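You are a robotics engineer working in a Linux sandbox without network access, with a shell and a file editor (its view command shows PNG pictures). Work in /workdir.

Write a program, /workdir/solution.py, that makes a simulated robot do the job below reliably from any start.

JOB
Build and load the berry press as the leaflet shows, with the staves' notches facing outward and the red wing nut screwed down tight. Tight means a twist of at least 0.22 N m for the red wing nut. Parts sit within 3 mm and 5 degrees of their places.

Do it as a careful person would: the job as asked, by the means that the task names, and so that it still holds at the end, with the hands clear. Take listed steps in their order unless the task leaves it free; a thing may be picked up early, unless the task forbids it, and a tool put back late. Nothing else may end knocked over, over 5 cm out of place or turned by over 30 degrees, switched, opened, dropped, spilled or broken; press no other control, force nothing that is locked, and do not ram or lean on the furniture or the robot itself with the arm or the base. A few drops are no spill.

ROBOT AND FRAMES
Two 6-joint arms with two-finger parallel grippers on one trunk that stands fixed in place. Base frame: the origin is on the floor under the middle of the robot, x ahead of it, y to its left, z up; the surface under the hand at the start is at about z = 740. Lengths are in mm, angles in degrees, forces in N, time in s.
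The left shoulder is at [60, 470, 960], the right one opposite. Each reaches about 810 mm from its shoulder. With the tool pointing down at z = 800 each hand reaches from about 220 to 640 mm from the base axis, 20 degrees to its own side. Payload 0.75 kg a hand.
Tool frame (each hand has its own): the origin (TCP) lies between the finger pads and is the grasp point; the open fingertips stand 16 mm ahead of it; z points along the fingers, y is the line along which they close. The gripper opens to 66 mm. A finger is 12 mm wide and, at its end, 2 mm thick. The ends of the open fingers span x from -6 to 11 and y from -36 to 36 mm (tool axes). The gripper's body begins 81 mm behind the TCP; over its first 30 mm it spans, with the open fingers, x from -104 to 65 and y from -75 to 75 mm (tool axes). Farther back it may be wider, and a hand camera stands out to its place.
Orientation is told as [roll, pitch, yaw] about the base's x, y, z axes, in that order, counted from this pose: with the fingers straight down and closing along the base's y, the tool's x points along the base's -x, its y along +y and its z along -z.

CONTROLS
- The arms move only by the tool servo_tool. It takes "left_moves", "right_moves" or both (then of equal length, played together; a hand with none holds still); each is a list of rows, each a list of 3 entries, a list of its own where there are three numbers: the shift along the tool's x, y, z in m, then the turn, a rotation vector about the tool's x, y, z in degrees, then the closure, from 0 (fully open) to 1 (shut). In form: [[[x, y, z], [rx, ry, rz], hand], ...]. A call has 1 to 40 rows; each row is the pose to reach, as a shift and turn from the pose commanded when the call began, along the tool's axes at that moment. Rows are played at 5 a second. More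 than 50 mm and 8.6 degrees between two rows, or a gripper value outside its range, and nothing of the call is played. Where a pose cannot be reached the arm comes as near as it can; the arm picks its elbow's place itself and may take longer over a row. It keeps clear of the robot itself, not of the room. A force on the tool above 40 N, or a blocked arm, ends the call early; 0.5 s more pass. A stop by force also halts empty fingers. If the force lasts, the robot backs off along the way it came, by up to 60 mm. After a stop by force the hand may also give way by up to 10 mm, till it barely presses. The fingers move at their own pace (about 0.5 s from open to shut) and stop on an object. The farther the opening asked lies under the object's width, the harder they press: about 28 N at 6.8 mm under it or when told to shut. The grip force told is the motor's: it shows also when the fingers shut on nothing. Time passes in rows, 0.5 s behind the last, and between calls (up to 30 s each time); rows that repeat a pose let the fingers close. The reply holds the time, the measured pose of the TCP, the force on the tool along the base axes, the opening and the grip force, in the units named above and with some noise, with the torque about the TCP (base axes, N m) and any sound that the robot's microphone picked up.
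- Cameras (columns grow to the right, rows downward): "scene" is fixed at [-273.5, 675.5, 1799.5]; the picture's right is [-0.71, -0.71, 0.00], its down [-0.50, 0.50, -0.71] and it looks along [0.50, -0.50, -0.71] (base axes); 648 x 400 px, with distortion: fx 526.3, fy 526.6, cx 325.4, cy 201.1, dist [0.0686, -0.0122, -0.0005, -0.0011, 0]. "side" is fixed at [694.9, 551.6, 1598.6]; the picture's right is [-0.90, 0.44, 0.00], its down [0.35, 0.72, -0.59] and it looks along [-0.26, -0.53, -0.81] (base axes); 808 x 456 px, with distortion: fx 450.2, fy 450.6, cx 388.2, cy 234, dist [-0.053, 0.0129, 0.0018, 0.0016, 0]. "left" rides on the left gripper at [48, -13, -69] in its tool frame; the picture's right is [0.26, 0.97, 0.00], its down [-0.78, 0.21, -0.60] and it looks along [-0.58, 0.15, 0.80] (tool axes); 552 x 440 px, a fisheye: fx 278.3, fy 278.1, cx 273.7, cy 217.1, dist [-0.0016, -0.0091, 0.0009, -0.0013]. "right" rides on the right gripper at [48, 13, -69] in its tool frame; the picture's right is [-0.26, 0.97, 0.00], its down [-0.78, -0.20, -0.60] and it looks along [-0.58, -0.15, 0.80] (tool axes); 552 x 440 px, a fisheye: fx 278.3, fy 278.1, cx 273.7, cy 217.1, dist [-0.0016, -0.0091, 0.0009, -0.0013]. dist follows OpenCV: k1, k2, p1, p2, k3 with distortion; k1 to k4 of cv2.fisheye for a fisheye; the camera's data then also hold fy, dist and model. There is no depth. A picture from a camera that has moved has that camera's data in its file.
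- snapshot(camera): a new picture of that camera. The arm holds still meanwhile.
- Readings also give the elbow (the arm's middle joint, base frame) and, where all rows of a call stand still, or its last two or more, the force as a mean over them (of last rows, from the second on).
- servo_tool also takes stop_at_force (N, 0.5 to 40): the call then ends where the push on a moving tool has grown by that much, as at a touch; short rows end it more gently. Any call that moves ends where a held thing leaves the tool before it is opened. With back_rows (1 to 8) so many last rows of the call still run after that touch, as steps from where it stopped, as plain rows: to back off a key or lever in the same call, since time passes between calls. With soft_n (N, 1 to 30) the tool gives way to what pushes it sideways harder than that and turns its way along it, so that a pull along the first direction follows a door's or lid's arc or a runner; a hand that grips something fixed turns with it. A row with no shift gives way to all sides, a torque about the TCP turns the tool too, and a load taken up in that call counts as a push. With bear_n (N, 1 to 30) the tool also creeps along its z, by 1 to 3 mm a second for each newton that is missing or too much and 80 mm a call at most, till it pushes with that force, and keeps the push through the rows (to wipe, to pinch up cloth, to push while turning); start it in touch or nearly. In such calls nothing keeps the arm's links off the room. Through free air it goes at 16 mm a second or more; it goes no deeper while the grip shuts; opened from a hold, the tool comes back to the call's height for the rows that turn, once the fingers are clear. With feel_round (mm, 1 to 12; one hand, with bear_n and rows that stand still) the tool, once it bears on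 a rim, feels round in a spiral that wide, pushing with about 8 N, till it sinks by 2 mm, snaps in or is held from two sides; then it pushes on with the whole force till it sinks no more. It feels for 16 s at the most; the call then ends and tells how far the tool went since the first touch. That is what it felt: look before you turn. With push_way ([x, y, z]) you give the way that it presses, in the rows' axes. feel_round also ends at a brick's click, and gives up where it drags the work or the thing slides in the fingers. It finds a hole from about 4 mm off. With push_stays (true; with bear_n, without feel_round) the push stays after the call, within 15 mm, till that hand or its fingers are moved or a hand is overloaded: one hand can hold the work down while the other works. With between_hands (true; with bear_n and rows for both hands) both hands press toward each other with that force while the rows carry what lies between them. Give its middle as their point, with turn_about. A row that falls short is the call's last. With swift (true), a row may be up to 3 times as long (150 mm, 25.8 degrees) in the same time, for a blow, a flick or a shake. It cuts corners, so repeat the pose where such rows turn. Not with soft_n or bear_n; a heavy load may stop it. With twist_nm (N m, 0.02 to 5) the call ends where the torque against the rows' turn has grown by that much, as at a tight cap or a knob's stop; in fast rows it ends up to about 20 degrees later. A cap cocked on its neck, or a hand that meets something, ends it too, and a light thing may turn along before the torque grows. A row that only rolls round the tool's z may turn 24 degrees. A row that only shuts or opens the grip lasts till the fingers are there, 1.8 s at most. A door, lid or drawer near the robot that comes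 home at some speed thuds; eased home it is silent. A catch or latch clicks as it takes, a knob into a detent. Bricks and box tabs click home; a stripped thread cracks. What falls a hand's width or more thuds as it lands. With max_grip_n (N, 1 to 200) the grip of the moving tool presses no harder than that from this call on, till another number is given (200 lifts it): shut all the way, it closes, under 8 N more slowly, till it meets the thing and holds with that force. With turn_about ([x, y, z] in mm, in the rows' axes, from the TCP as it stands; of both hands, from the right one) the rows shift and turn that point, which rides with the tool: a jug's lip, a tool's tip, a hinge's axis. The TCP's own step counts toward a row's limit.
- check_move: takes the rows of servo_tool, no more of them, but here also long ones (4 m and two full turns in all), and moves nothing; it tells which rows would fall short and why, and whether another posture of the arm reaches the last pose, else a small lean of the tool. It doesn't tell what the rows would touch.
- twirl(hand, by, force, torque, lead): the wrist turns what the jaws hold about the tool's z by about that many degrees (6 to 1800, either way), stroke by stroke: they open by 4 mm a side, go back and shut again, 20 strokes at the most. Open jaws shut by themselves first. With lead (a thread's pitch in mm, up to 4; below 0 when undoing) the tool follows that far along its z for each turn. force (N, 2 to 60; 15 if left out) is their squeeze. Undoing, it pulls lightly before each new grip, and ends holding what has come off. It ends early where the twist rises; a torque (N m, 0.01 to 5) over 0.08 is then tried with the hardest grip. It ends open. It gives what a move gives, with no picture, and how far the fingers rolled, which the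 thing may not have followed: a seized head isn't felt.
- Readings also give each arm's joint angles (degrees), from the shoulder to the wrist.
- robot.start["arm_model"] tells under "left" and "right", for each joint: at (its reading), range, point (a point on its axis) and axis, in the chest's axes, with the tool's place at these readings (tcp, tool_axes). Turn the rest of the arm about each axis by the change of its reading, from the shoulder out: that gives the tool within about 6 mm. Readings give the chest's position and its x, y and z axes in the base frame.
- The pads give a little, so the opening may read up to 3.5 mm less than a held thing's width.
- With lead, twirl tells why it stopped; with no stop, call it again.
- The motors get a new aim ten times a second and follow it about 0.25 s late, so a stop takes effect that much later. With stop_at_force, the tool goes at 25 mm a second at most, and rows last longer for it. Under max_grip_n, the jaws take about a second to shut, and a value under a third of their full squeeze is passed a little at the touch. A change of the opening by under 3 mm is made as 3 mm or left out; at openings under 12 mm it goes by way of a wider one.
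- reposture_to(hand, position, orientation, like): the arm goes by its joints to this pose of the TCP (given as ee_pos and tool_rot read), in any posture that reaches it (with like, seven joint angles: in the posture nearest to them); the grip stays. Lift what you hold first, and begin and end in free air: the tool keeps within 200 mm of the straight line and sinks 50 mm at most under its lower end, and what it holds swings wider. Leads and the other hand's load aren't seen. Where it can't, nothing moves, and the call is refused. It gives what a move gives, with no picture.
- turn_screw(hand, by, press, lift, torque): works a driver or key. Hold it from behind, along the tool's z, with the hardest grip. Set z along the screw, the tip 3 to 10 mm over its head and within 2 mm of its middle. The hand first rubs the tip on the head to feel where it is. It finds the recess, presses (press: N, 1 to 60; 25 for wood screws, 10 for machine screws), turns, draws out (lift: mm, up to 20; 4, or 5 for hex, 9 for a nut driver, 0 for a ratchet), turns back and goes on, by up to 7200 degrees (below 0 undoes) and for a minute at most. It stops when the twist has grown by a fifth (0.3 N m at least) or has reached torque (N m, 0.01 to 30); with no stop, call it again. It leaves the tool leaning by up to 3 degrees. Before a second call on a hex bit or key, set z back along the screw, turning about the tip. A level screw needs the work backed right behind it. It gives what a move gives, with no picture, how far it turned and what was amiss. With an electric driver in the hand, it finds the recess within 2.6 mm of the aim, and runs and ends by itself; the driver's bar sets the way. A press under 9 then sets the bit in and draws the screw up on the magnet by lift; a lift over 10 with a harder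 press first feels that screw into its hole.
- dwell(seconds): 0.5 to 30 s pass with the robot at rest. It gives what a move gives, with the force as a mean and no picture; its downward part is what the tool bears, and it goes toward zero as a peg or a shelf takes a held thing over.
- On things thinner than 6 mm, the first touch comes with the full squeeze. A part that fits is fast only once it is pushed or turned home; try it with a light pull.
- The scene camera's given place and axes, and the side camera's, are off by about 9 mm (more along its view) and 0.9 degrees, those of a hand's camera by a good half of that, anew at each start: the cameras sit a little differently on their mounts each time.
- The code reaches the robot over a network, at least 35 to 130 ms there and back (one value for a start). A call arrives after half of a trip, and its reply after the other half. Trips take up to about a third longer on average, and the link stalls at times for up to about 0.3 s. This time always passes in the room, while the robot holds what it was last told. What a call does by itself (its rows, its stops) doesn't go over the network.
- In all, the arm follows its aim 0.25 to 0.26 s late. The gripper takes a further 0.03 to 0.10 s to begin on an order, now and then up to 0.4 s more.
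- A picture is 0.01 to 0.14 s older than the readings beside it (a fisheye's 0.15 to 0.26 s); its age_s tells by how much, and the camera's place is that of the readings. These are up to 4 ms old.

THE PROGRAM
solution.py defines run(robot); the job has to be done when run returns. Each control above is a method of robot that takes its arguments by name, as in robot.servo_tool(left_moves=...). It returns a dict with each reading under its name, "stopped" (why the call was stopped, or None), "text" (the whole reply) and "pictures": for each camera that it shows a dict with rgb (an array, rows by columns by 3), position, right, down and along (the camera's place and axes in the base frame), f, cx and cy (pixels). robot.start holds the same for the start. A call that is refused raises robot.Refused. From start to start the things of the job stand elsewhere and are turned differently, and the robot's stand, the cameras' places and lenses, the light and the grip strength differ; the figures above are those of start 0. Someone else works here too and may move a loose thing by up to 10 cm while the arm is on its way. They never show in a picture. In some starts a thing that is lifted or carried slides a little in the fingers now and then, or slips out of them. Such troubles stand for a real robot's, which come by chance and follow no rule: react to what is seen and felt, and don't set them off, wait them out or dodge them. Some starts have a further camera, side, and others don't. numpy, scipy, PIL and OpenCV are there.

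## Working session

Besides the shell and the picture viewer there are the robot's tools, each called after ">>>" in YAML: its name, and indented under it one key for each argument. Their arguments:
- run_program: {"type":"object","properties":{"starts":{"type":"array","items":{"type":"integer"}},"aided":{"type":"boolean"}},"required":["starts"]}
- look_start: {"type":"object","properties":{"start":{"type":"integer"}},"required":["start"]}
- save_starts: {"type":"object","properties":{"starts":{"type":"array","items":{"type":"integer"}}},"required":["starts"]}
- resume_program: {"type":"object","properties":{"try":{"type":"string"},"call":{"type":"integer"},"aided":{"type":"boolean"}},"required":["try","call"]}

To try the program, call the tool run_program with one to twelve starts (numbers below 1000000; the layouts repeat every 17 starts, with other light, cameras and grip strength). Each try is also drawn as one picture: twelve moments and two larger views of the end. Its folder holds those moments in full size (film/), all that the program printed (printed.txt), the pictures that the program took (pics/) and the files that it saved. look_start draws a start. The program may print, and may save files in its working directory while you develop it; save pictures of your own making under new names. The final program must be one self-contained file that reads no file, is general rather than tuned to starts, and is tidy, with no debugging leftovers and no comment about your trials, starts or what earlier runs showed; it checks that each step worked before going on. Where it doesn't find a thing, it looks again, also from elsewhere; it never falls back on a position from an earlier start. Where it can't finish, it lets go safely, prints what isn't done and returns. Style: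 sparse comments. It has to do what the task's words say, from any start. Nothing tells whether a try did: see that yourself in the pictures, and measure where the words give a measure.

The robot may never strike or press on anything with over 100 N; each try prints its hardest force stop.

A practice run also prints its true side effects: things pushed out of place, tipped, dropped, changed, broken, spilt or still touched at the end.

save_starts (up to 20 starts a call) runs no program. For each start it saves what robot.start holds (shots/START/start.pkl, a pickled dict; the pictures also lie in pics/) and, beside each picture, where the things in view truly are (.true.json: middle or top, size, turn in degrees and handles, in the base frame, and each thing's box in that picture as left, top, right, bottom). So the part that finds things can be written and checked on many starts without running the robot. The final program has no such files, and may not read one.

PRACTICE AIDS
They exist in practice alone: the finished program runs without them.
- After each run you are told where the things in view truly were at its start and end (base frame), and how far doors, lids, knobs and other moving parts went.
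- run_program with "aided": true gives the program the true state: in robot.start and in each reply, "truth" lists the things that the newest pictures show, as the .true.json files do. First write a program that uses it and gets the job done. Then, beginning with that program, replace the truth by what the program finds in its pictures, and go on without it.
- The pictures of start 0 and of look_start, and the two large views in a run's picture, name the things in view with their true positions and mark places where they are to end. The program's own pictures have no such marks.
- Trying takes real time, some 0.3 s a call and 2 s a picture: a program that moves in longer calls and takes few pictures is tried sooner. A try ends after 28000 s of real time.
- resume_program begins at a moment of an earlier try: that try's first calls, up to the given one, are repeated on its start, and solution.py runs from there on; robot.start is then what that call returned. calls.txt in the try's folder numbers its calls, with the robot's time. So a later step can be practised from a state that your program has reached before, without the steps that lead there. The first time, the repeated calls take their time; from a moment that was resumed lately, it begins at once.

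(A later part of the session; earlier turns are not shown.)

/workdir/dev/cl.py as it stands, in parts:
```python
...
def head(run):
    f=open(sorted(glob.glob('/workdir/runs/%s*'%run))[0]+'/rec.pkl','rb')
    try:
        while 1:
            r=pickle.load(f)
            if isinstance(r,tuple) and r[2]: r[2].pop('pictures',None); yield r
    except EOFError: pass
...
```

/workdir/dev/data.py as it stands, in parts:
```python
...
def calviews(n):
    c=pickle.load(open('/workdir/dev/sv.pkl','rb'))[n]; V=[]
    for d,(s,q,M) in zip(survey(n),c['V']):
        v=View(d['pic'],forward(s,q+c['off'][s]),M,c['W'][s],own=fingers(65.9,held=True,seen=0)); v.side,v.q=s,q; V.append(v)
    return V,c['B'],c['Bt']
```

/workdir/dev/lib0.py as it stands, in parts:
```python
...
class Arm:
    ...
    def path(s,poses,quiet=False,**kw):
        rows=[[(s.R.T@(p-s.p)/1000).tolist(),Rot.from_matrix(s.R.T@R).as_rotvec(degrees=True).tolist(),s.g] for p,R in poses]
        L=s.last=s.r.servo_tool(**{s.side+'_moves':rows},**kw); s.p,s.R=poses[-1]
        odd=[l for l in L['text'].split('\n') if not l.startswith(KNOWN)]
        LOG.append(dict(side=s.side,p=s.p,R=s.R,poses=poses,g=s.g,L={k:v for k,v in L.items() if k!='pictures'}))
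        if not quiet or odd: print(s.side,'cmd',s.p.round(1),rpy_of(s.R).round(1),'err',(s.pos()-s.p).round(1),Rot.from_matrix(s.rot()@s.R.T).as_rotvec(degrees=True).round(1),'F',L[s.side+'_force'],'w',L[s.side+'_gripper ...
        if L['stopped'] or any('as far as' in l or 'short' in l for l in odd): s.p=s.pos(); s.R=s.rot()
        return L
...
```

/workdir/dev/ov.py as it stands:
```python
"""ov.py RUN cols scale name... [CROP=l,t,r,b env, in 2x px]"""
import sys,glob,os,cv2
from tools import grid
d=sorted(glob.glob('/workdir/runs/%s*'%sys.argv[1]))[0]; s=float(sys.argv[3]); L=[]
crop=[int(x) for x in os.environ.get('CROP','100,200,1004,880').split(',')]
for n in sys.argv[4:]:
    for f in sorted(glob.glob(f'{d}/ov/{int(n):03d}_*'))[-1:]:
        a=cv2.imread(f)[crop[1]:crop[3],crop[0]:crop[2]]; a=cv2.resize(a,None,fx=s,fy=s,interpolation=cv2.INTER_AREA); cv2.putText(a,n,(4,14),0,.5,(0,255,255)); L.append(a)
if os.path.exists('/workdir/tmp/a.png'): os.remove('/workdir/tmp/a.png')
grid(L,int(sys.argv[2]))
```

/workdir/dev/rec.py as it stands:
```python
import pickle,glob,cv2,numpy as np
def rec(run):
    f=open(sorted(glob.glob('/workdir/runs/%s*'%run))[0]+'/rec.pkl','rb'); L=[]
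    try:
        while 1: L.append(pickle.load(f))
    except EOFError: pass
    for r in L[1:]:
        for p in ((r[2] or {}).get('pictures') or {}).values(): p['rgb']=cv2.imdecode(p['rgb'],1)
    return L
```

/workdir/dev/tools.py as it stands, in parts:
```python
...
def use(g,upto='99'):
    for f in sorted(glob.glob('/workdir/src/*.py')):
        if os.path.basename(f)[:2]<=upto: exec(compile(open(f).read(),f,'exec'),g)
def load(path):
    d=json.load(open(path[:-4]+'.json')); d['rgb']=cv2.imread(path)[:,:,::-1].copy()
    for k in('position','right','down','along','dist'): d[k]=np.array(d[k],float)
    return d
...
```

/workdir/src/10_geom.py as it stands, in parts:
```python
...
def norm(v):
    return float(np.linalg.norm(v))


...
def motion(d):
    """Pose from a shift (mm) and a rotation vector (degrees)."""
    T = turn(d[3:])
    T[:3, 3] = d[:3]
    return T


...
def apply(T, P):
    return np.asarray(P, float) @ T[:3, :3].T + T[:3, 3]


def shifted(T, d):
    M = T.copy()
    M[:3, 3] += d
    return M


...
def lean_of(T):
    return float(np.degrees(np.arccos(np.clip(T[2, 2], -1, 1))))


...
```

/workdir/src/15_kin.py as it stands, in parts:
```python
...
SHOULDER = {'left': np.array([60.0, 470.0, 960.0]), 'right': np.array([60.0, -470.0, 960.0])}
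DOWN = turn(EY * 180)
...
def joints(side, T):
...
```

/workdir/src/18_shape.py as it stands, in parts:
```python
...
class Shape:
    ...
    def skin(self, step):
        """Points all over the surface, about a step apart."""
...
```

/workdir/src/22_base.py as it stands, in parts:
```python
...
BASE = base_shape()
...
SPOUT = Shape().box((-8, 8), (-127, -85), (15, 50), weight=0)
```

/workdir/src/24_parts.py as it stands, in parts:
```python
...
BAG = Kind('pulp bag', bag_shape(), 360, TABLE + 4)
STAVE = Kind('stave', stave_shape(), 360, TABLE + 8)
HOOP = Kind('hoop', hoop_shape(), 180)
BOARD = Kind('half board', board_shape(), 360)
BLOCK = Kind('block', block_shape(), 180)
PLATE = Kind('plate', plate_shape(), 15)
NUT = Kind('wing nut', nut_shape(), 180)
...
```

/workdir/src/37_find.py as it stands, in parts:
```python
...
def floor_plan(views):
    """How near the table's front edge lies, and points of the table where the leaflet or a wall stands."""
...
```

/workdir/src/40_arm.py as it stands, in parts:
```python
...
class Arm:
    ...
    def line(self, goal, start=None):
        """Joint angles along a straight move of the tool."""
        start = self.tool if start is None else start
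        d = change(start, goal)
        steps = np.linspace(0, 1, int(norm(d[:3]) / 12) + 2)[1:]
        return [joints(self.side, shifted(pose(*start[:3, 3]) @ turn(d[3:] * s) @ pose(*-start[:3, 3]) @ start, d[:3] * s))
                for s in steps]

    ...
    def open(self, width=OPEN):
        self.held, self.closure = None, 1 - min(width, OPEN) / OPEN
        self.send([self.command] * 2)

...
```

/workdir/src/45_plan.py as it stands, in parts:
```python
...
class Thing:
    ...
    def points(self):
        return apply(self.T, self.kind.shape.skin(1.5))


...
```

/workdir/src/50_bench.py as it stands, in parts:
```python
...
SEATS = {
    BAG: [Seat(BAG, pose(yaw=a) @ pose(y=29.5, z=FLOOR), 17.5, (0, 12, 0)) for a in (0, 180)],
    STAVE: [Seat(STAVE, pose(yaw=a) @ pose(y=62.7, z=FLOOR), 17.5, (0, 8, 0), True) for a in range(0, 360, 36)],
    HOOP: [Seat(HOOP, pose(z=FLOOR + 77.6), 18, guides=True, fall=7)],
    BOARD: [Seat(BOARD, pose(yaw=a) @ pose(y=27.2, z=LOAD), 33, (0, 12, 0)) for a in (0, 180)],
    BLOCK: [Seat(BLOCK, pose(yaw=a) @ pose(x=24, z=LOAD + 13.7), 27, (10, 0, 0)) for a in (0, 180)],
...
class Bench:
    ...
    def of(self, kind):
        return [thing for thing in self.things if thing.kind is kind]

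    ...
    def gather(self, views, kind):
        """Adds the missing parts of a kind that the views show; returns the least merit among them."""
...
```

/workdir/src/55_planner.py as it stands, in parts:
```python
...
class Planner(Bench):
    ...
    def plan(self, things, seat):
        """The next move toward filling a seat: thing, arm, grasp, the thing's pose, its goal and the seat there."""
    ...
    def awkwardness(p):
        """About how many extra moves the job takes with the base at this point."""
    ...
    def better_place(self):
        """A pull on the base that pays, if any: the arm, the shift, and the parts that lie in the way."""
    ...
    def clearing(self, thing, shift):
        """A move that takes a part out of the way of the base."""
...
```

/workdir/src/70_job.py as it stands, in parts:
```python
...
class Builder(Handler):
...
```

View /workdir/tmp/a.png

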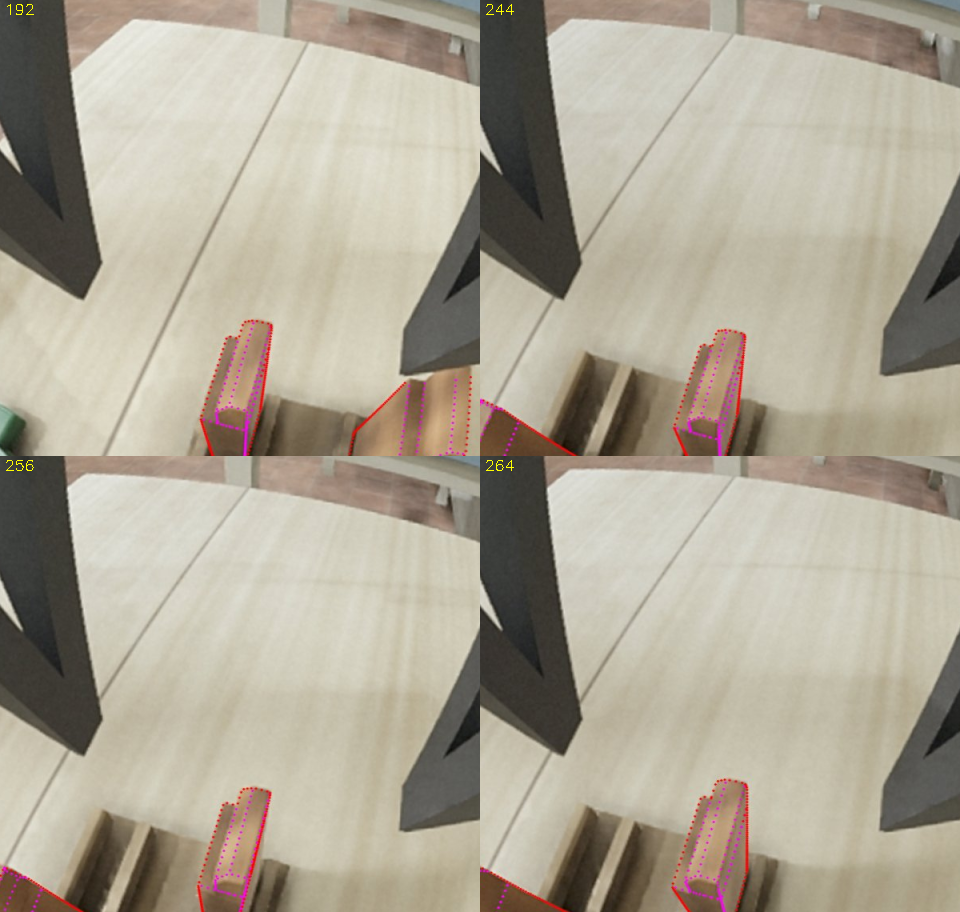

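```bash
cd /workdir/dev && cat tools.py | head -30; cat > jl.py <<'E'
"""jl.py RUN a b: commanded vs measured joints"""
from tools import *
from cl import head
import sys
use(globals())
def chain(run):
    cmd={}
    for name,kw,o in head(run):
        if name=='snapshot': continue
        for s in ('left','right'):
            T=np.eye(4); T[:3,:3]=Rotation.from_euler('xyz',o[s+'_tool_rot'],degrees=True).as_matrix(); T[:3,3]=o[s+'_ee_pos']; T=T@DOWN
            if name=='reposture_to' and kw['hand']==s:
                M=np.eye(4); M[:3,:3]=Rotation.from_euler('xyz',kw['orientation'],degrees=True).as_matrix(); M[:3,3]=kw['position']; cmd[s]=M@DOWN
            elif s+'_moves' in kw and s in cmd:
                m=kw[s+'_moves'][-1]; cmd[s]=cmd[s]@motion(np.r_[np.array(m[0])*1000,m[1]])
                if o['stopped']: cmd[s]=None; del cmd[s]; continue
            else: continue
            yield o['call'],s,len(kw.get(s+'_moves',[])),joints(s,cmd[s]),joints(s,T),o
if __name__=='__main__':
    np.set_printoptions(precision=2,suppress=True,linewidth=200,floatmode='fixed')
    last={}
    for c,s,n,C,q,o in chain(sys.argv[1]):
        if int(sys.argv[2])<=c<=int(sys.argv[3]) and s in last: print(c,n,'dc',np.clip(C-last[s][0],-9,9),'dq',np.clip(q-last[s][1],-9,9),'lag',q-C)
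        last[s]=C,q
E
python3 jl.py 017_start5 243 251; python3 jl.py 017_start5 199 214
```

```text
import sys,os,json,pickle,glob,numpy as np,cv2
np.set_printoptions(precision=2,suppress=True,linewidth=170)
def source(upto='99'):
    return ''.join(open(f).read() for f in sorted(glob.glob('/workdir/src/*.py')) if os.path.basename(f)[:2]<=upto)
def use(g,upto='99'):
    for f in sorted(glob.glob('/workdir/src/*.py')):
        if os.path.basename(f)[:2]<=upto: exec(compile(open(f).read(),f,'exec'),g)
def load(path):
    d=json.load(open(path[:-4]+'.json')); d['rgb']=cv2.imread(path)[:,:,::-1].copy()
    for k in('position','right','down','along','dist'): d[k]=np.array(d[k],float)
    return d
def draw(rgb,groups,s=2,gamma=.7,crop=None,flip=True,label=''):
    a=cv2.resize((255*(rgb[:,:,::-1]/255.)**gamma).astype(np.uint8),None,fx=s,fy=s,interpolation=cv2.INTER_CUBIC)
    for uv,col in groups:
        for u in uv: cv2.circle(a,tuple((((u+.5)*s-.5)*16).astype(int).tolist()),int(16*max(.8,s*.35)),col,-1,cv2.LINE_AA,4)
    if crop is not None: a=a[int(crop[1]*s):int(crop[3]*s),int(crop[0]*s):int(crop[2]*s)]
    a=a[::-1,::-1].copy() if flip else a.copy()
    cv2.putText(a,label,(4,14),0,0.5,(0,255,255),1); return a
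def grid(L,cols,out='/workdir/tmp/a.png'):
    h=max(a.shape[0] for a in L);w=max(a.shape[1] for a in L)
    L=[np.pad(a,((0,h-a.shape[0]),(0,w-a.shape[1]),(0,0))) for a in L]
    while len(L)%cols: L.append(L[0]*0)
    cv2.imwrite(out,np.vstack([np.hstack(L[i:i+cols]) for i in range(0,len(L),cols)]))
243 25 dc [ 9.00  9.00 -3.01 -0.76 -3.54 -9.00] dq [ 9.00  7.58 -2.98 -0.92 -3.78 -9.00] lag [ 0.09  0.13  0.39 -0.12  0.14  0.32]
245 4 dc [ 0.17  1.54  2.09  0.46 -3.54  1.19] dq [ 0.00  1.73  1.53  0.32 -3.06  0.84] lag [-0.08  0.32 -0.17 -0.26  0.63 -0.04]
246 2 dc [-0.00  0.00 -0.00  0.19  0.85 -0.78] dq [ 0.01  0.11  0.24  0.26  0.33 -0.49] lag [-0.06  0.43  0.07 -0.20  0.10  0.25]
247 2 dc [-0.00  0.00  0.00 -0.46 -0.92  0.54] dq [-0.06  0.04  0.02  0.08 -0.57 -0.09] lag [-0.12  0.47  0.09  0.34  0.45 -0.39]
248 6 dc [ 0.19  2.11  2.05 -0.57 -4.45  0.55] dq [ 0.19  2.03  2.03 -1.00 -4.80  0.83] lag [-0.12  0.39  0.07 -0.10  0.10 -0.11]
249 2 dc [-0.00  0.00 -0.00  0.80  0.94 -0.68] dq [-0.02  0.20  0.26  0.79  1.00 -0.71] lag [-0.15  0.59  0.32 -0.10  0.16 -0.13]
250 2 dc [ 0.00  0.00 -0.00 -0.65 -1.62  0.77] dq [ 0.00  0.04 -0.06 -0.32 -1.35  0.67] lag [-0.14  0.63  0.26  0.22  0.43 -0.24]
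251 3 dc [0.00 0.00 0.00 0.00 0.00 0.00] dq [-0.01 -0.03  0.10 -0.03 -0.46  0.11] lag [-0.15  0.60  0.36  0.19 -0.04 -0.12]
199 8 dc [-1.37 -0.26  2.08  0.63 -3.28 -2.76] dq [-1.37 -0.21  2.13  0.55 -3.72 -2.47] lag [ 0.12  0.21  0.44 -0.16 -0.18  0.38]
200 2 dc [ 0.00  0.00  0.00 -0.64  0.85  0.52] dq [-0.00  0.33 -0.03 -0.30  0.89 -0.02] lag [ 0.12  0.55  0.40  0.18 -0.15 -0.15]
201 2 dc [ 0.00  0.00  0.00 -0.00 -1.16  0.13] dq [-0.07  0.04  0.01 -0.02 -0.90  0.16] lag [ 0.05  0.59  0.41  0.16  0.11 -0.13]
202 2 dc [ 0.00  0.00  0.00  0.52  0.71 -0.53] dq [-0.01 -0.03  0.08  0.31  0.15 -0.12] lag [ 0.04  0.56  0.49 -0.05 -0.46  0.28]
203 2 dc [ 0.00  0.00  0.00 -0.49  0.00  0.00] dq [-0.01  0.05 -0.01 -0.36  0.20 -0.19] lag [ 0.03  0.61  0.48  0.09 -0.26  0.09]
205 4 dc [ 0.37 -1.92 -1.23  0.44  0.23  0.50] dq [ 0.22 -0.59 -0.89  0.25  0.43  0.13] lag [-0.12  1.93  0.82 -0.10 -0.06 -0.28]
206 5 dc [-0.45  1.87  1.66 -0.53 -0.70 -0.00] dq [-0.14  0.25  1.27 -0.36 -0.74  0.40] lag [ 0.19  0.31  0.43  0.06 -0.10  0.12]
207 3 dc [ 0.00 -0.00 -1.61  0.56  1.04 -0.82] dq [-0.09  0.16 -1.31  0.44  1.09 -0.86] lag [ 0.10  0.47  0.73 -0.06 -0.05  0.08]
208 2 dc [ 0.00  0.00  0.00 -0.46  0.32  0.71] dq [-0.08 -0.05  0.06 -0.04 -0.10  0.13] lag [ 0.01  0.42  0.79  0.36 -0.47 -0.50]
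209 2 dc [0.00 0.00 0.00 0.44 0.37 0.05] dq [ 0.02  0.05 -0.10 -0.04  0.50  0.43] lag [ 0.04  0.47  0.69 -0.11 -0.34 -0.12]
211 6 dc [ 0.00  0.97  2.34  0.00 -2.81  0.00] dq [-0.04  0.67  1.96  0.08 -2.67 -0.03] lag [-0.01  0.16  0.31 -0.03 -0.19 -0.15]
212 4 dc [-0.00  0.66  0.74 -0.00 -1.40  0.00] dq [ 0.01  0.52  0.71 -0.01 -1.23  0.03] lag [ 0.00  0.03  0.28 -0.04 -0.03 -0.12]
213 1 dc [ 0.00 -1.02 -0.27 -0.04 -0.03 -0.12] dq [ 0.04  0.02 -0.04 -0.10  0.05  0.08] lag [ 0.04  1.07  0.51 -0.10  0.05  0.08]
214 2 dc [0.00 0.00 0.00 0.00 0.00 0.00] dq [-0.01 -0.03  0.13  0.04 -0.01 -0.03] lag [ 0.03  1.05  0.64 -0.06  0.04  0.05]
```

```bash
cd /workdir/dev && cat > /tmp/t.py <<'E'
import sys; sys.path.insert(0,'/workdir/dev')
from jl import *
np.set_printoptions(precision=2,suppress=True,linewidth=200,floatmode='fixed')
for run in ('017_start5','017_start6','014'):
  last={}; R=[]
  for c,s,n,C,q,o in chain(run):
    if s in last and n: R.append((n,C-last[s][0],q-last[s][1],q-C,last[s][1]-last[s][0],s))
    last[s]=C,q
  for name,sel in (('wrist',[r for r in R if np.abs(r[1][:3]).max()<.02 and r[0]<=3]),('short',[r for r in R if np.abs(r[1][:3]).max()>.02 and 3<=r[0]<=8])):
    print(run,name,len(sel))
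    for j in range(6):
        out=[]
        for sg in (1,-1):
            L=np.array([r[3][j] for r in sel if r[2][j]*sg>.15 and r[1][j]*sg>.15 and abs(r[1][j])<6])
            out.append('%+d n=%2d %.2f sd %.2f'%(sg,len(L),L.mean(),L.std()) if len(L) else '')
        if any(out): print('  ',j,*out,sep='   ')
E
python3 /tmp/t.py 2>&1 | tail -40
```

```text
017_start5 wrist 85
     3   +1 n=18 -0.15 sd 0.18   -1 n=20 0.20 sd 0.23
     4   +1 n=16 -0.12 sd 0.21   -1 n=16 0.19 sd 0.17
     5   +1 n=17 -0.11 sd 0.22   -1 n=16 0.19 sd 0.23
017_start5 short 86
     0   +1 n=21 -0.12 sd 0.12   -1 n=17 0.09 sd 0.06
     1   +1 n=45 0.30 sd 0.16   -1 n=28 1.78 sd 0.64
     2   +1 n=41 0.12 sd 0.21   -1 n=29 0.73 sd 0.27
     3   +1 n=34 -0.08 sd 0.17   -1 n=21 0.14 sd 0.22
     4   +1 n=18 -0.08 sd 0.22   -1 n=51 0.17 sd 0.23
     5   +1 n=25 -0.12 sd 0.18   -1 n=27 0.09 sd 0.18
017_start6 wrist 2
017_start6 short 31
     0   +1 n= 3 -0.35 sd 0.27   -1 n= 7 0.68 sd 0.52
     1   +1 n=11 0.16 sd 0.27   -1 n=11 1.12 sd 0.43
     2   +1 n=12 -0.45 sd 0.87   -1 n= 7 0.81 sd 0.17
     3   +1 n=10 -0.06 sd 0.06   -1 n= 8 0.21 sd 0.18
     4   +1 n= 7 -0.17 sd 0.20   -1 n=16 -0.22 sd 0.67
     5   +1 n=10 -0.10 sd 0.25   -1 n=15 0.27 sd 0.63
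Traceback (most recent call last):
  File "/tmp/t.py", line 6, in <module>
    for c,s,n,C,q,o in chain(run):
                       ~~~~~^^^^^
  File "/workdir/dev/jl.py", line 18, in chain
    yield o['call'],s,len(kw.get(s+'_moves',[])),joints(s,cmd[s]),joints(s,T),o
          ~^^^^^^^^
KeyError: 'call'
```

```bash
cd /workdir/dev && cat plantest.py; cat ed.py; ls; ls ../tmp | head -40
```

```text
from data import *
use(globals()); import time
def log(*a): print(*a) if VERB else 0
VERB=len(sys.argv)>2 and sys.argv[1]=='v'
class R: start=pickle.load(open('/workdir/shots/0/start.pkl','rb'))
def scene(n):
    b=Builder(R); V,B,Bt=calviews(n); b.base=B; b.front,b.walls=floor_plan(V)
    for k in (HOOP, STAVE, BAG, NUT, PLATE, BLOCK, BOARD): b.gather(V,k)
    for t in b.of(STAVE):
        if t.T[0,1]>0: t.T=t.T@pose(yaw=180)
    return b
def dry(b,n):
    t0=time.time(); a=b.awkwardness(b.base[:3,3]); s,h=b.better_place(); cl=[]
    while h and len(cl)<4:
        m=b.clearing(h[0],s); cl.append((h[0].kind.name,m[4][:2,3])); h[0].T=m[4]; s,h=b.better_place()
    if s is not None: b.base=shifted(b.base,s)
    o=[cl or '','%d shift %s awk %.1f>%.1f D %d/%d (%.0fs)'%(n,s,a,b.awkwardness(b.base[:3,3]),*[norm((b.base[:3,3]-x)[:2]) for x in SHOULDER.values()],time.time()-t0)]
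    for kind,seats in SEATS.items():
        seats = sorted(seats, key=lambda s: -norm((b.base @ s.at)[:3, 3] - SHOULDER['left'])); o.append('| '+kind.name[-5:])
        for k,seat in enumerate(seats):
            for _ in range(4):
                if any(t.seat is seat for t in b.things): break
                th=[t for t in b.of(kind) if t.seat not in seats[:k]]
                m=th and b.plan(th,seat)
                if not m: o.append('FAIL'); break
                thing,arm,g,T,goal,there=m; thing.T,thing.seat=goal,there
                o.append('%s%d%s%s'%(arm.side[0],lean_of(T@g.T@DOWN)+.5,'T' if kind is STAVE and g.cost else '','' if there is seat else '>'))
    print(*o,'%.0fs'%(time.time()-t0),flush=True)
if __name__=='__main__':
  for n in map(int,sys.argv[1+VERB:]): dry(scene(n),n)
def edit(p,*pairs):
    p='/workdir/'+p; s=open(p).read()
    for a,b in pairs:
        assert s.count(a)==1,(p,s.count(a),a); s=s.replace(a,b)
    open(p,'w').write(s)
def between(p,a,b,new):
    p='/workdir/'+p; s=open(p).read(); i=s.index(a); j=s.index(b,i+1) if b else len(s); open(p,'w').write(s[:i]+new+s[j:])
an1.py
an2.py
b1.py
b2.py
base.pkl
base1.py
base2.py
c1.py
c2.py
cal1.pkl
cal1.py
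cal2.py
calrun.py
cam.py
cl.py
crops.py
d1.py
d2.py
d3.py
data.py
ed.py
f1.py
f2.py
f3.py
h1.py
harness.py
jl.py
lay.py
lib0.py
m1.py
m2.py
m3.py
mont.py
ov.py
p3.py
parts1.py
parts2.py
pick1.py
plantest.py
pt2.py
rec.py
rect.py
replay.py
s1.py
sfit.py
shapefit.py
st1.py
sv.pkl
t1.py
tools.py
a.png
b.png
lay.py
o1
o2
sc0.png
sc1.png
sc2.png
```

```bash
cd /workdir/dev && cat > plantest.py <<'E'
"""plantest.py [v] layouts...  dry planner; scenes cached in tmp/scenes"""
import data
from replay import *
import replay,time
VERB=len(sys.argv)>2 and sys.argv[1]=='v'
if not VERB: replay.log=lambda *a:0
def keep(b,n):
    os.makedirs('/workdir/tmp/scenes',exist_ok=True); name=lambda k:[n for n,v in globals().items() if v is k][0]
    pickle.dump((b.base,b.front,b.walls,[(name(t.kind),t.T) for t in b.things],[(name(t.kind),t.T) for t in b.fixtures]),open('/workdir/tmp/scenes/%d.pkl'%n,'wb'))
def scene(n):
    b=Builder(Fake); f='/workdir/tmp/scenes/%d.pkl'%n
    if not os.path.exists(f):
        V,B,Bt=data.calviews(n); b.base=B; b.front,b.walls=floor_plan(V)
        for k in (HOOP, STAVE, BAG, NUT, PLATE, BLOCK, BOARD): b.gather(V,k)
        keep(b,n)
    b.base,b.front,b.walls,th,fx=pickle.load(open(f,'rb')); b.things,b.fixtures=[[Thing(globals()[k],T) for k,T in L] for L in (th,fx)]
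    return b
def dry(b,n):
    t0=time.time(); a=b.awkwardness(b.base[:3,3]); cl=[]
    for _ in range(6):
        side,s,h=b.better_place()
        if s is None: break
        if h: m=b.clearing(h[0],s); cl.append(h[0].kind.name); h[0].T=m[4]
        else: b.base=shifted(b.base,s); cl.append('%s%d'%(side[0],norm(s)))
    o=['%d %s awk %.1f>%.1f D %d/%d'%(n,cl,a,b.awkwardness(b.base[:3,3]),*[norm((b.base[:3,3]-x)[:2]) for x in SHOULDER.values()])]
    for kind,seats in SEATS.items():
        seats = sorted(seats, key=lambda s: -norm((b.base @ s.at)[:3, 3] - SHOULDER['left'])); o.append('|'+kind.name[-5:])
        for k,seat in enumerate(seats):
            for _ in range(4):
                if any(t.seat is seat for t in b.things): break
                th=[t for t in b.of(kind) if t.seat not in seats[:k]]
                m=th and b.plan(th,seat)
                if not m: o.append('FAIL'); break
                thing,arm,g,T,goal,there=m; thing.T,thing.seat=goal,there
                o.append('%s%d%s%s'%(arm.side[0],lean_of(T@g.T@DOWN)+.5,'T' if kind is STAVE and g.cost else '','' if there is seat else '>'))
    print(*o,'%.0fs'%(time.time()-t0),flush=True)
if __name__=='__main__':
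  for n in map(int,sys.argv[1+VERB:]): dry(scene(n),n)
E
(python3 plantest.py 0 1 2 3 4 > /tmp/p1 2>&1 &); timeout 560 python3 plantest.py 5 6 7 8 2>&1 | tail; sleep 15; cat /tmp/p1 | tail
```

```text
5 [] awk 7.0>7.0 D 446/715 |p bag l12 r35 |stave l0 l0 l0 l0 l0 l0 l0 l0 l0 l0 |hoop l0 |board r12> l12 r0> l24 |block r45 r12> l0 |plate r35> l0 |g nut r12> l0 21s
6 ['l70'] awk 105.6>4.4 D 493/641 |p bag r24 r0> l12 |stave l0 l0 l0 l0 l0 l0 l0 l0 l0 l0 |hoop l0 |board r35 r35 |block r24 r35 |plate r35 |g nut FAIL 14s
7 ['hoop', 'l100'] awk 105.0>0.0 D 494/564 |p bag r12 r35 |stave l0 l0 l0 l0 l0 l0 l0 l0 l0 l0 |hoop l0 |board r12 FAIL |block r12 l35 |plate r12 |g nut r35> l0 9s
8 ['l30'] awk 105.2>7.0 D 493/737 |p bag l35 l35 |stave l0 l0 l0 l0 l0 l0 l0 l0 l0 l12 |hoop l0 |board r0> l0 r0> l0 |block r35> l0 FAIL |plate r12> l0 |g nut r12> l0 21s
0 ['l70'] awk 105.6>2.0 D 489/601 |p bag r12 r0> l12 |stave l0 l0 l0 l0 l0 l0 l0 l0 l0 l12 |hoop l0 |board r35 r12 |block r12 r24 |plate r24 |g nut r0> l0 17s
1 ['block', 'l170'] awk 106.5>7.0 D 488/692 |p bag r35 r0> l12 |stave l0 l0 l0 l0 l0 l12T> l0 l12T> l0 l12T> l0 FAIL FAIL |hoop l0 |board r12> l24 r35 |block l12 r0> l0 |plate r45 |g nut r0> l0 23s
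2 ['l20'] awk 105.1>7.0 D 492/762 |p bag l24 l35 |stave l0 l0 l0 l0 l0 l0 l0 l0 l0 l0 |hoop l0 |board r12> l0 r12> l0 |block r24> l0 r35> l0 |plate r12> l0 |g nut r12> l0 14s
3 ['l120'] awk 105.3>1.8 D 507/567 |p bag r12 r35 |stave l0 l0 l0 l0 l12 l12 l24 l24 l35 l45 |hoop l0 |board r24 FAIL |block r12 r45 |plate r12 |g nut r35> l0 12s
```

```bash
cd /workdir/dev && cat /tmp/p1 | tail -1; cat > top.py <<'E'
from plantest import *
def top(b,label='',s=.36):
    a=np.full((int(560*s),int(1400*s),3),255,np.uint8); px=lambda P:np.c_[(700-P[:,1])*s,(720-P[:,0])*s].astype(int)
    def dots(P,c):
        for u,v in px(P):
            if 0<=v<a.shape[0] and 0<=u<a.shape[1]: a[v,u]=c
    cv2.line(a,(0,int((720-b.front)*s)),(999,int((720-b.front)*s)),(150,150,150))
    for t in b.fixtures: dots(t.points()[::3],(210,210,210))
    dots(apply(b.base,np.vstack([BASE.skin(3),SPOUT.skin(3)])),(0,160,0)); dots(b.walls,(255,0,0))
    for t in b.things: dots(t.points()[::3],{NUT:(0,0,255),BOARD:(0,200,255),BLOCK:(20,50,90),PLATE:(120,120,120),BAG:(150,0,150),HOOP:(0,90,0),STAVE:(50,130,200)}[t.kind])
    for S in SHOULDER.values():
        for r in (570,): cv2.circle(a,tuple(px(S[None])[0].tolist()),int(r*s),(200,120,120))
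    cv2.putText(a,label,(4,14),0,.5,(0,0,0)); return a
if __name__=='__main__':
    L=[]
    for n in map(int,sys.argv[1:]):
        b=scene(n)
        for _ in range(6):
            side,s,h=b.better_place()
            if s is None: break
            if h: h[0].T=b.clearing(h[0],s)[4]
            else: b.base=shifted(b.base,s)
        L.append(top(b,str(n)))
    out(L,2)
E
python3 top.py 1 3 4 6 7 8
```

```text
4 ['l60'] awk 105.5>7.0 D 488/733 |p bag l24 l35 |stave l0 l0 l0 l0 l0 l0 l0 l0 l0 l0 |hoop l0 |board r0> l12 r0> l0 |block r12> l0 r24> l0 |plate r0> l0 |g nut FAIL 12s
```

View /workdir/tmp/a.png

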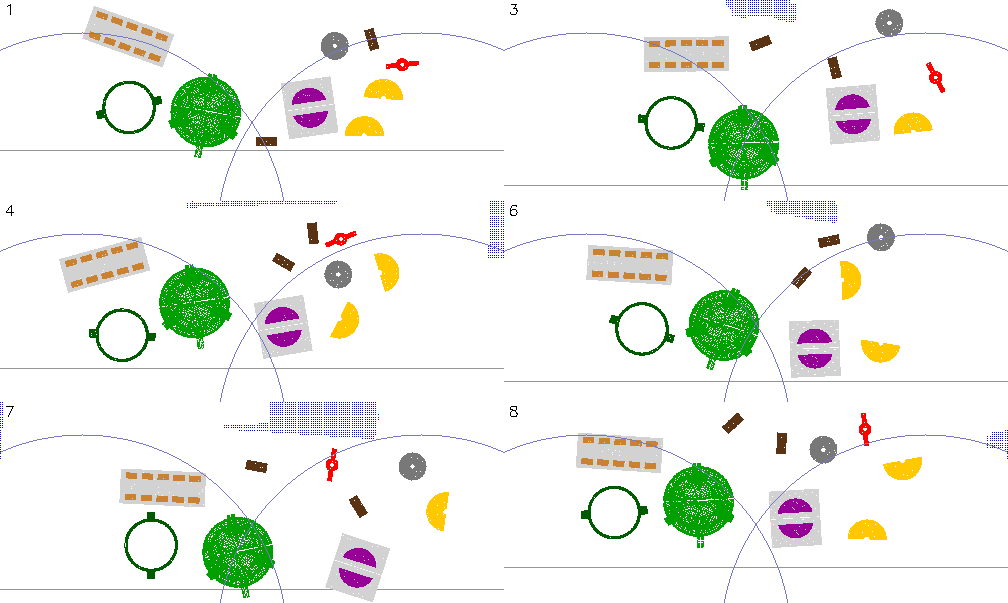

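```bash
cd /workdir && ./lg 017_start5 | awk -F'[][ ]' '$2>=56 && $2<=96' | cut -c1-130; cd dev; python3 cl.py 017_start5 90 95 | cut -c1-140; CROP=150,130,950,800 python3 ov.py 017_start5 3 0.42 59 65 74 82 90 96
```

```text
[56 83] PLACED pulp bag score 0.72 merit 0.55 [1 0 -3.6 1 0.4 0.4]
[56 83] MARK pulp bag0 real 103
[56 83] plan pulp bag 1 cost 8.2 27 [107]
[56 83] move right 86 lean 35 [292.7 -46.9 744] [354.7 167.8 790] True
[57 87] arrived [-0.8 1.7 4 0 -0.9 0]
[58 91] arrived [1.6 0.7 -0.6 0.1 -0.1 0]
[59 91] sight pulp bag score 0.51 merit 0.37 [11.3 1.3 0 0 0 -1] [1.1 -5 2.8 0.3 -0.3 0]
[60 92] settled [-0.1 -0.3 -0.8 -0.3 0.1 -0.1]
[61 94] settled [-0.4 -0.3 -1.1 0.2 0.4 -0.1]
[62 96] gripped 35.50 33.62 16.10 [0.5 0.6 1.1 -0.1 -0.4 0.1]
[64 100] arrived [-5 -2.3 -10 -0.8 0.6 0.3]
[65 100] grip 0.68 [0 0 -0.6 0 -4 0.6]
[65 100] aim press 0.71 [1.6 0.6 -1.3 -0.7 -0.3 0.5] [0.3 0.3 0.4 0.2 0.2 0.2]
[71 109] settled [-0.5 -0.9 -3.9 0.2 0.2 0.2]
[72 109] grip 0.71 [0.4 -0.4 -0.7 0.1 -2.1 0.2]
[72 109] aim press 0.69 [0.4 -0.1 0.1 -0.2 0 0] [0.2 0.4 0.3 0.2 0.1 0.2]
[72 109] gate [-0.4 1 -3.9 2.5 -0.1 0.3]
[78 116] settled [0.1 -0.9 0.5 0.2 0.1 0.1]
[79 116] grip 0.70 [0.1 -0.1 0 0 0.1 0.3]
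[79 116] aim press 0.65 [0.4 -1 -0.1 -0.1 -0.1 -0.2] [0.2 0.4 0.3 0.2 0.1 0.2]
[79 116] gate [-0.4 0 0.6 0.2 0 0.4]
[80 119] sunk to 7.50 [1.6 2 -4.7 0.4 -0.3 0.4] [0.5 1.1 2.6]
[84 123] settled [0.5 0.8 2 -0.2 0.4 -0.1]
[85 123] grip 0.73 [0 0.2 -0.5 0.3 0.1 0.1]
[85 123] aim press 0.66 [0.6 -0.4 -0.1 0 -0.1 -0.1] [0.2 0.3 0.3 0.2 0.1 0.2]
[85 123] gate [-0.1 1.4 1.7 -0.2 0.2 0]
[89 127] settled [-1.1 -0.5 1.5 -0.8 0.5 0]
[90 127] grip 0.72 [0 -0.1 0 0.2 -0.3 0.2]
[90 127] aim press 0.66 [-0.1 -0.4 -0.1 0 0 -0.1] [0.2 0.3 0.3 0.2 0.1 0.2]
[90 127] gate [-0.7 0.1 1.7 -0.5 0.2 0.1]
[91 129] sunk to -2.00 [-0.3 -0.5 -0.1 -0.7 0.2 -0.1] [-1.1 -3 2.5]
[96 134] PLACED pulp bag score 0.54 merit 0.32 [-0.9 -0.6 -3.3 -1.8 0.6 -6.2]
[96 134] MARK pulp bag1 real 154
[96 134] plan stave 9 cost 1.6 22 [32, 25, 24, 22, 25, 27, 24, 23, 20, 24]
[96 134] move left 9 lean 0 [472.5 341.9 748] [432.9 126.8 790] True
90 snap right
91 129 r servo 3 rows to -4 0 4 | -0 0 0 | 1.00  -> 348.0 129.1 836.5 | -0 41 -92 F -1 -3 2 T -0.29 0.15 0.18 w 35.3 15.9 
92 129 r servo 1 rows to 3 0 -4 | 0 -0 -0 | 1.00  -> 348.0 129.1 836.4 | -0 41 -92 F -3 -5 1 T 0.18 -0.10 -0.12 w 35.3 15.5 
93 131 r servo 2 rows to 0 0 0 | 0 0 0 | 0.35  -> 347.7 129.3 836.6 | -0 41 -92 F -3 -5 0 T 0.12 -0.27 -0.15 w 42.3 0.0 
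94 133 r servo 6 rows to 3 -1 -50 | -0 1 -0 | 0.35  -> 344.7 98.7 864.6 | -1 41 -92 F 9 14 -4 T -0.17 0.04 0.16 w 42.3 0.0 
95 134 r servo 2 rows to 0 0 0 | 0 0 0 | 0.00  -> 344.4 98.6 864.6 | -0 41 -92 F 1 0 -0 T 0.04 -0.19 -0.05 w 66.1 0.1 
```

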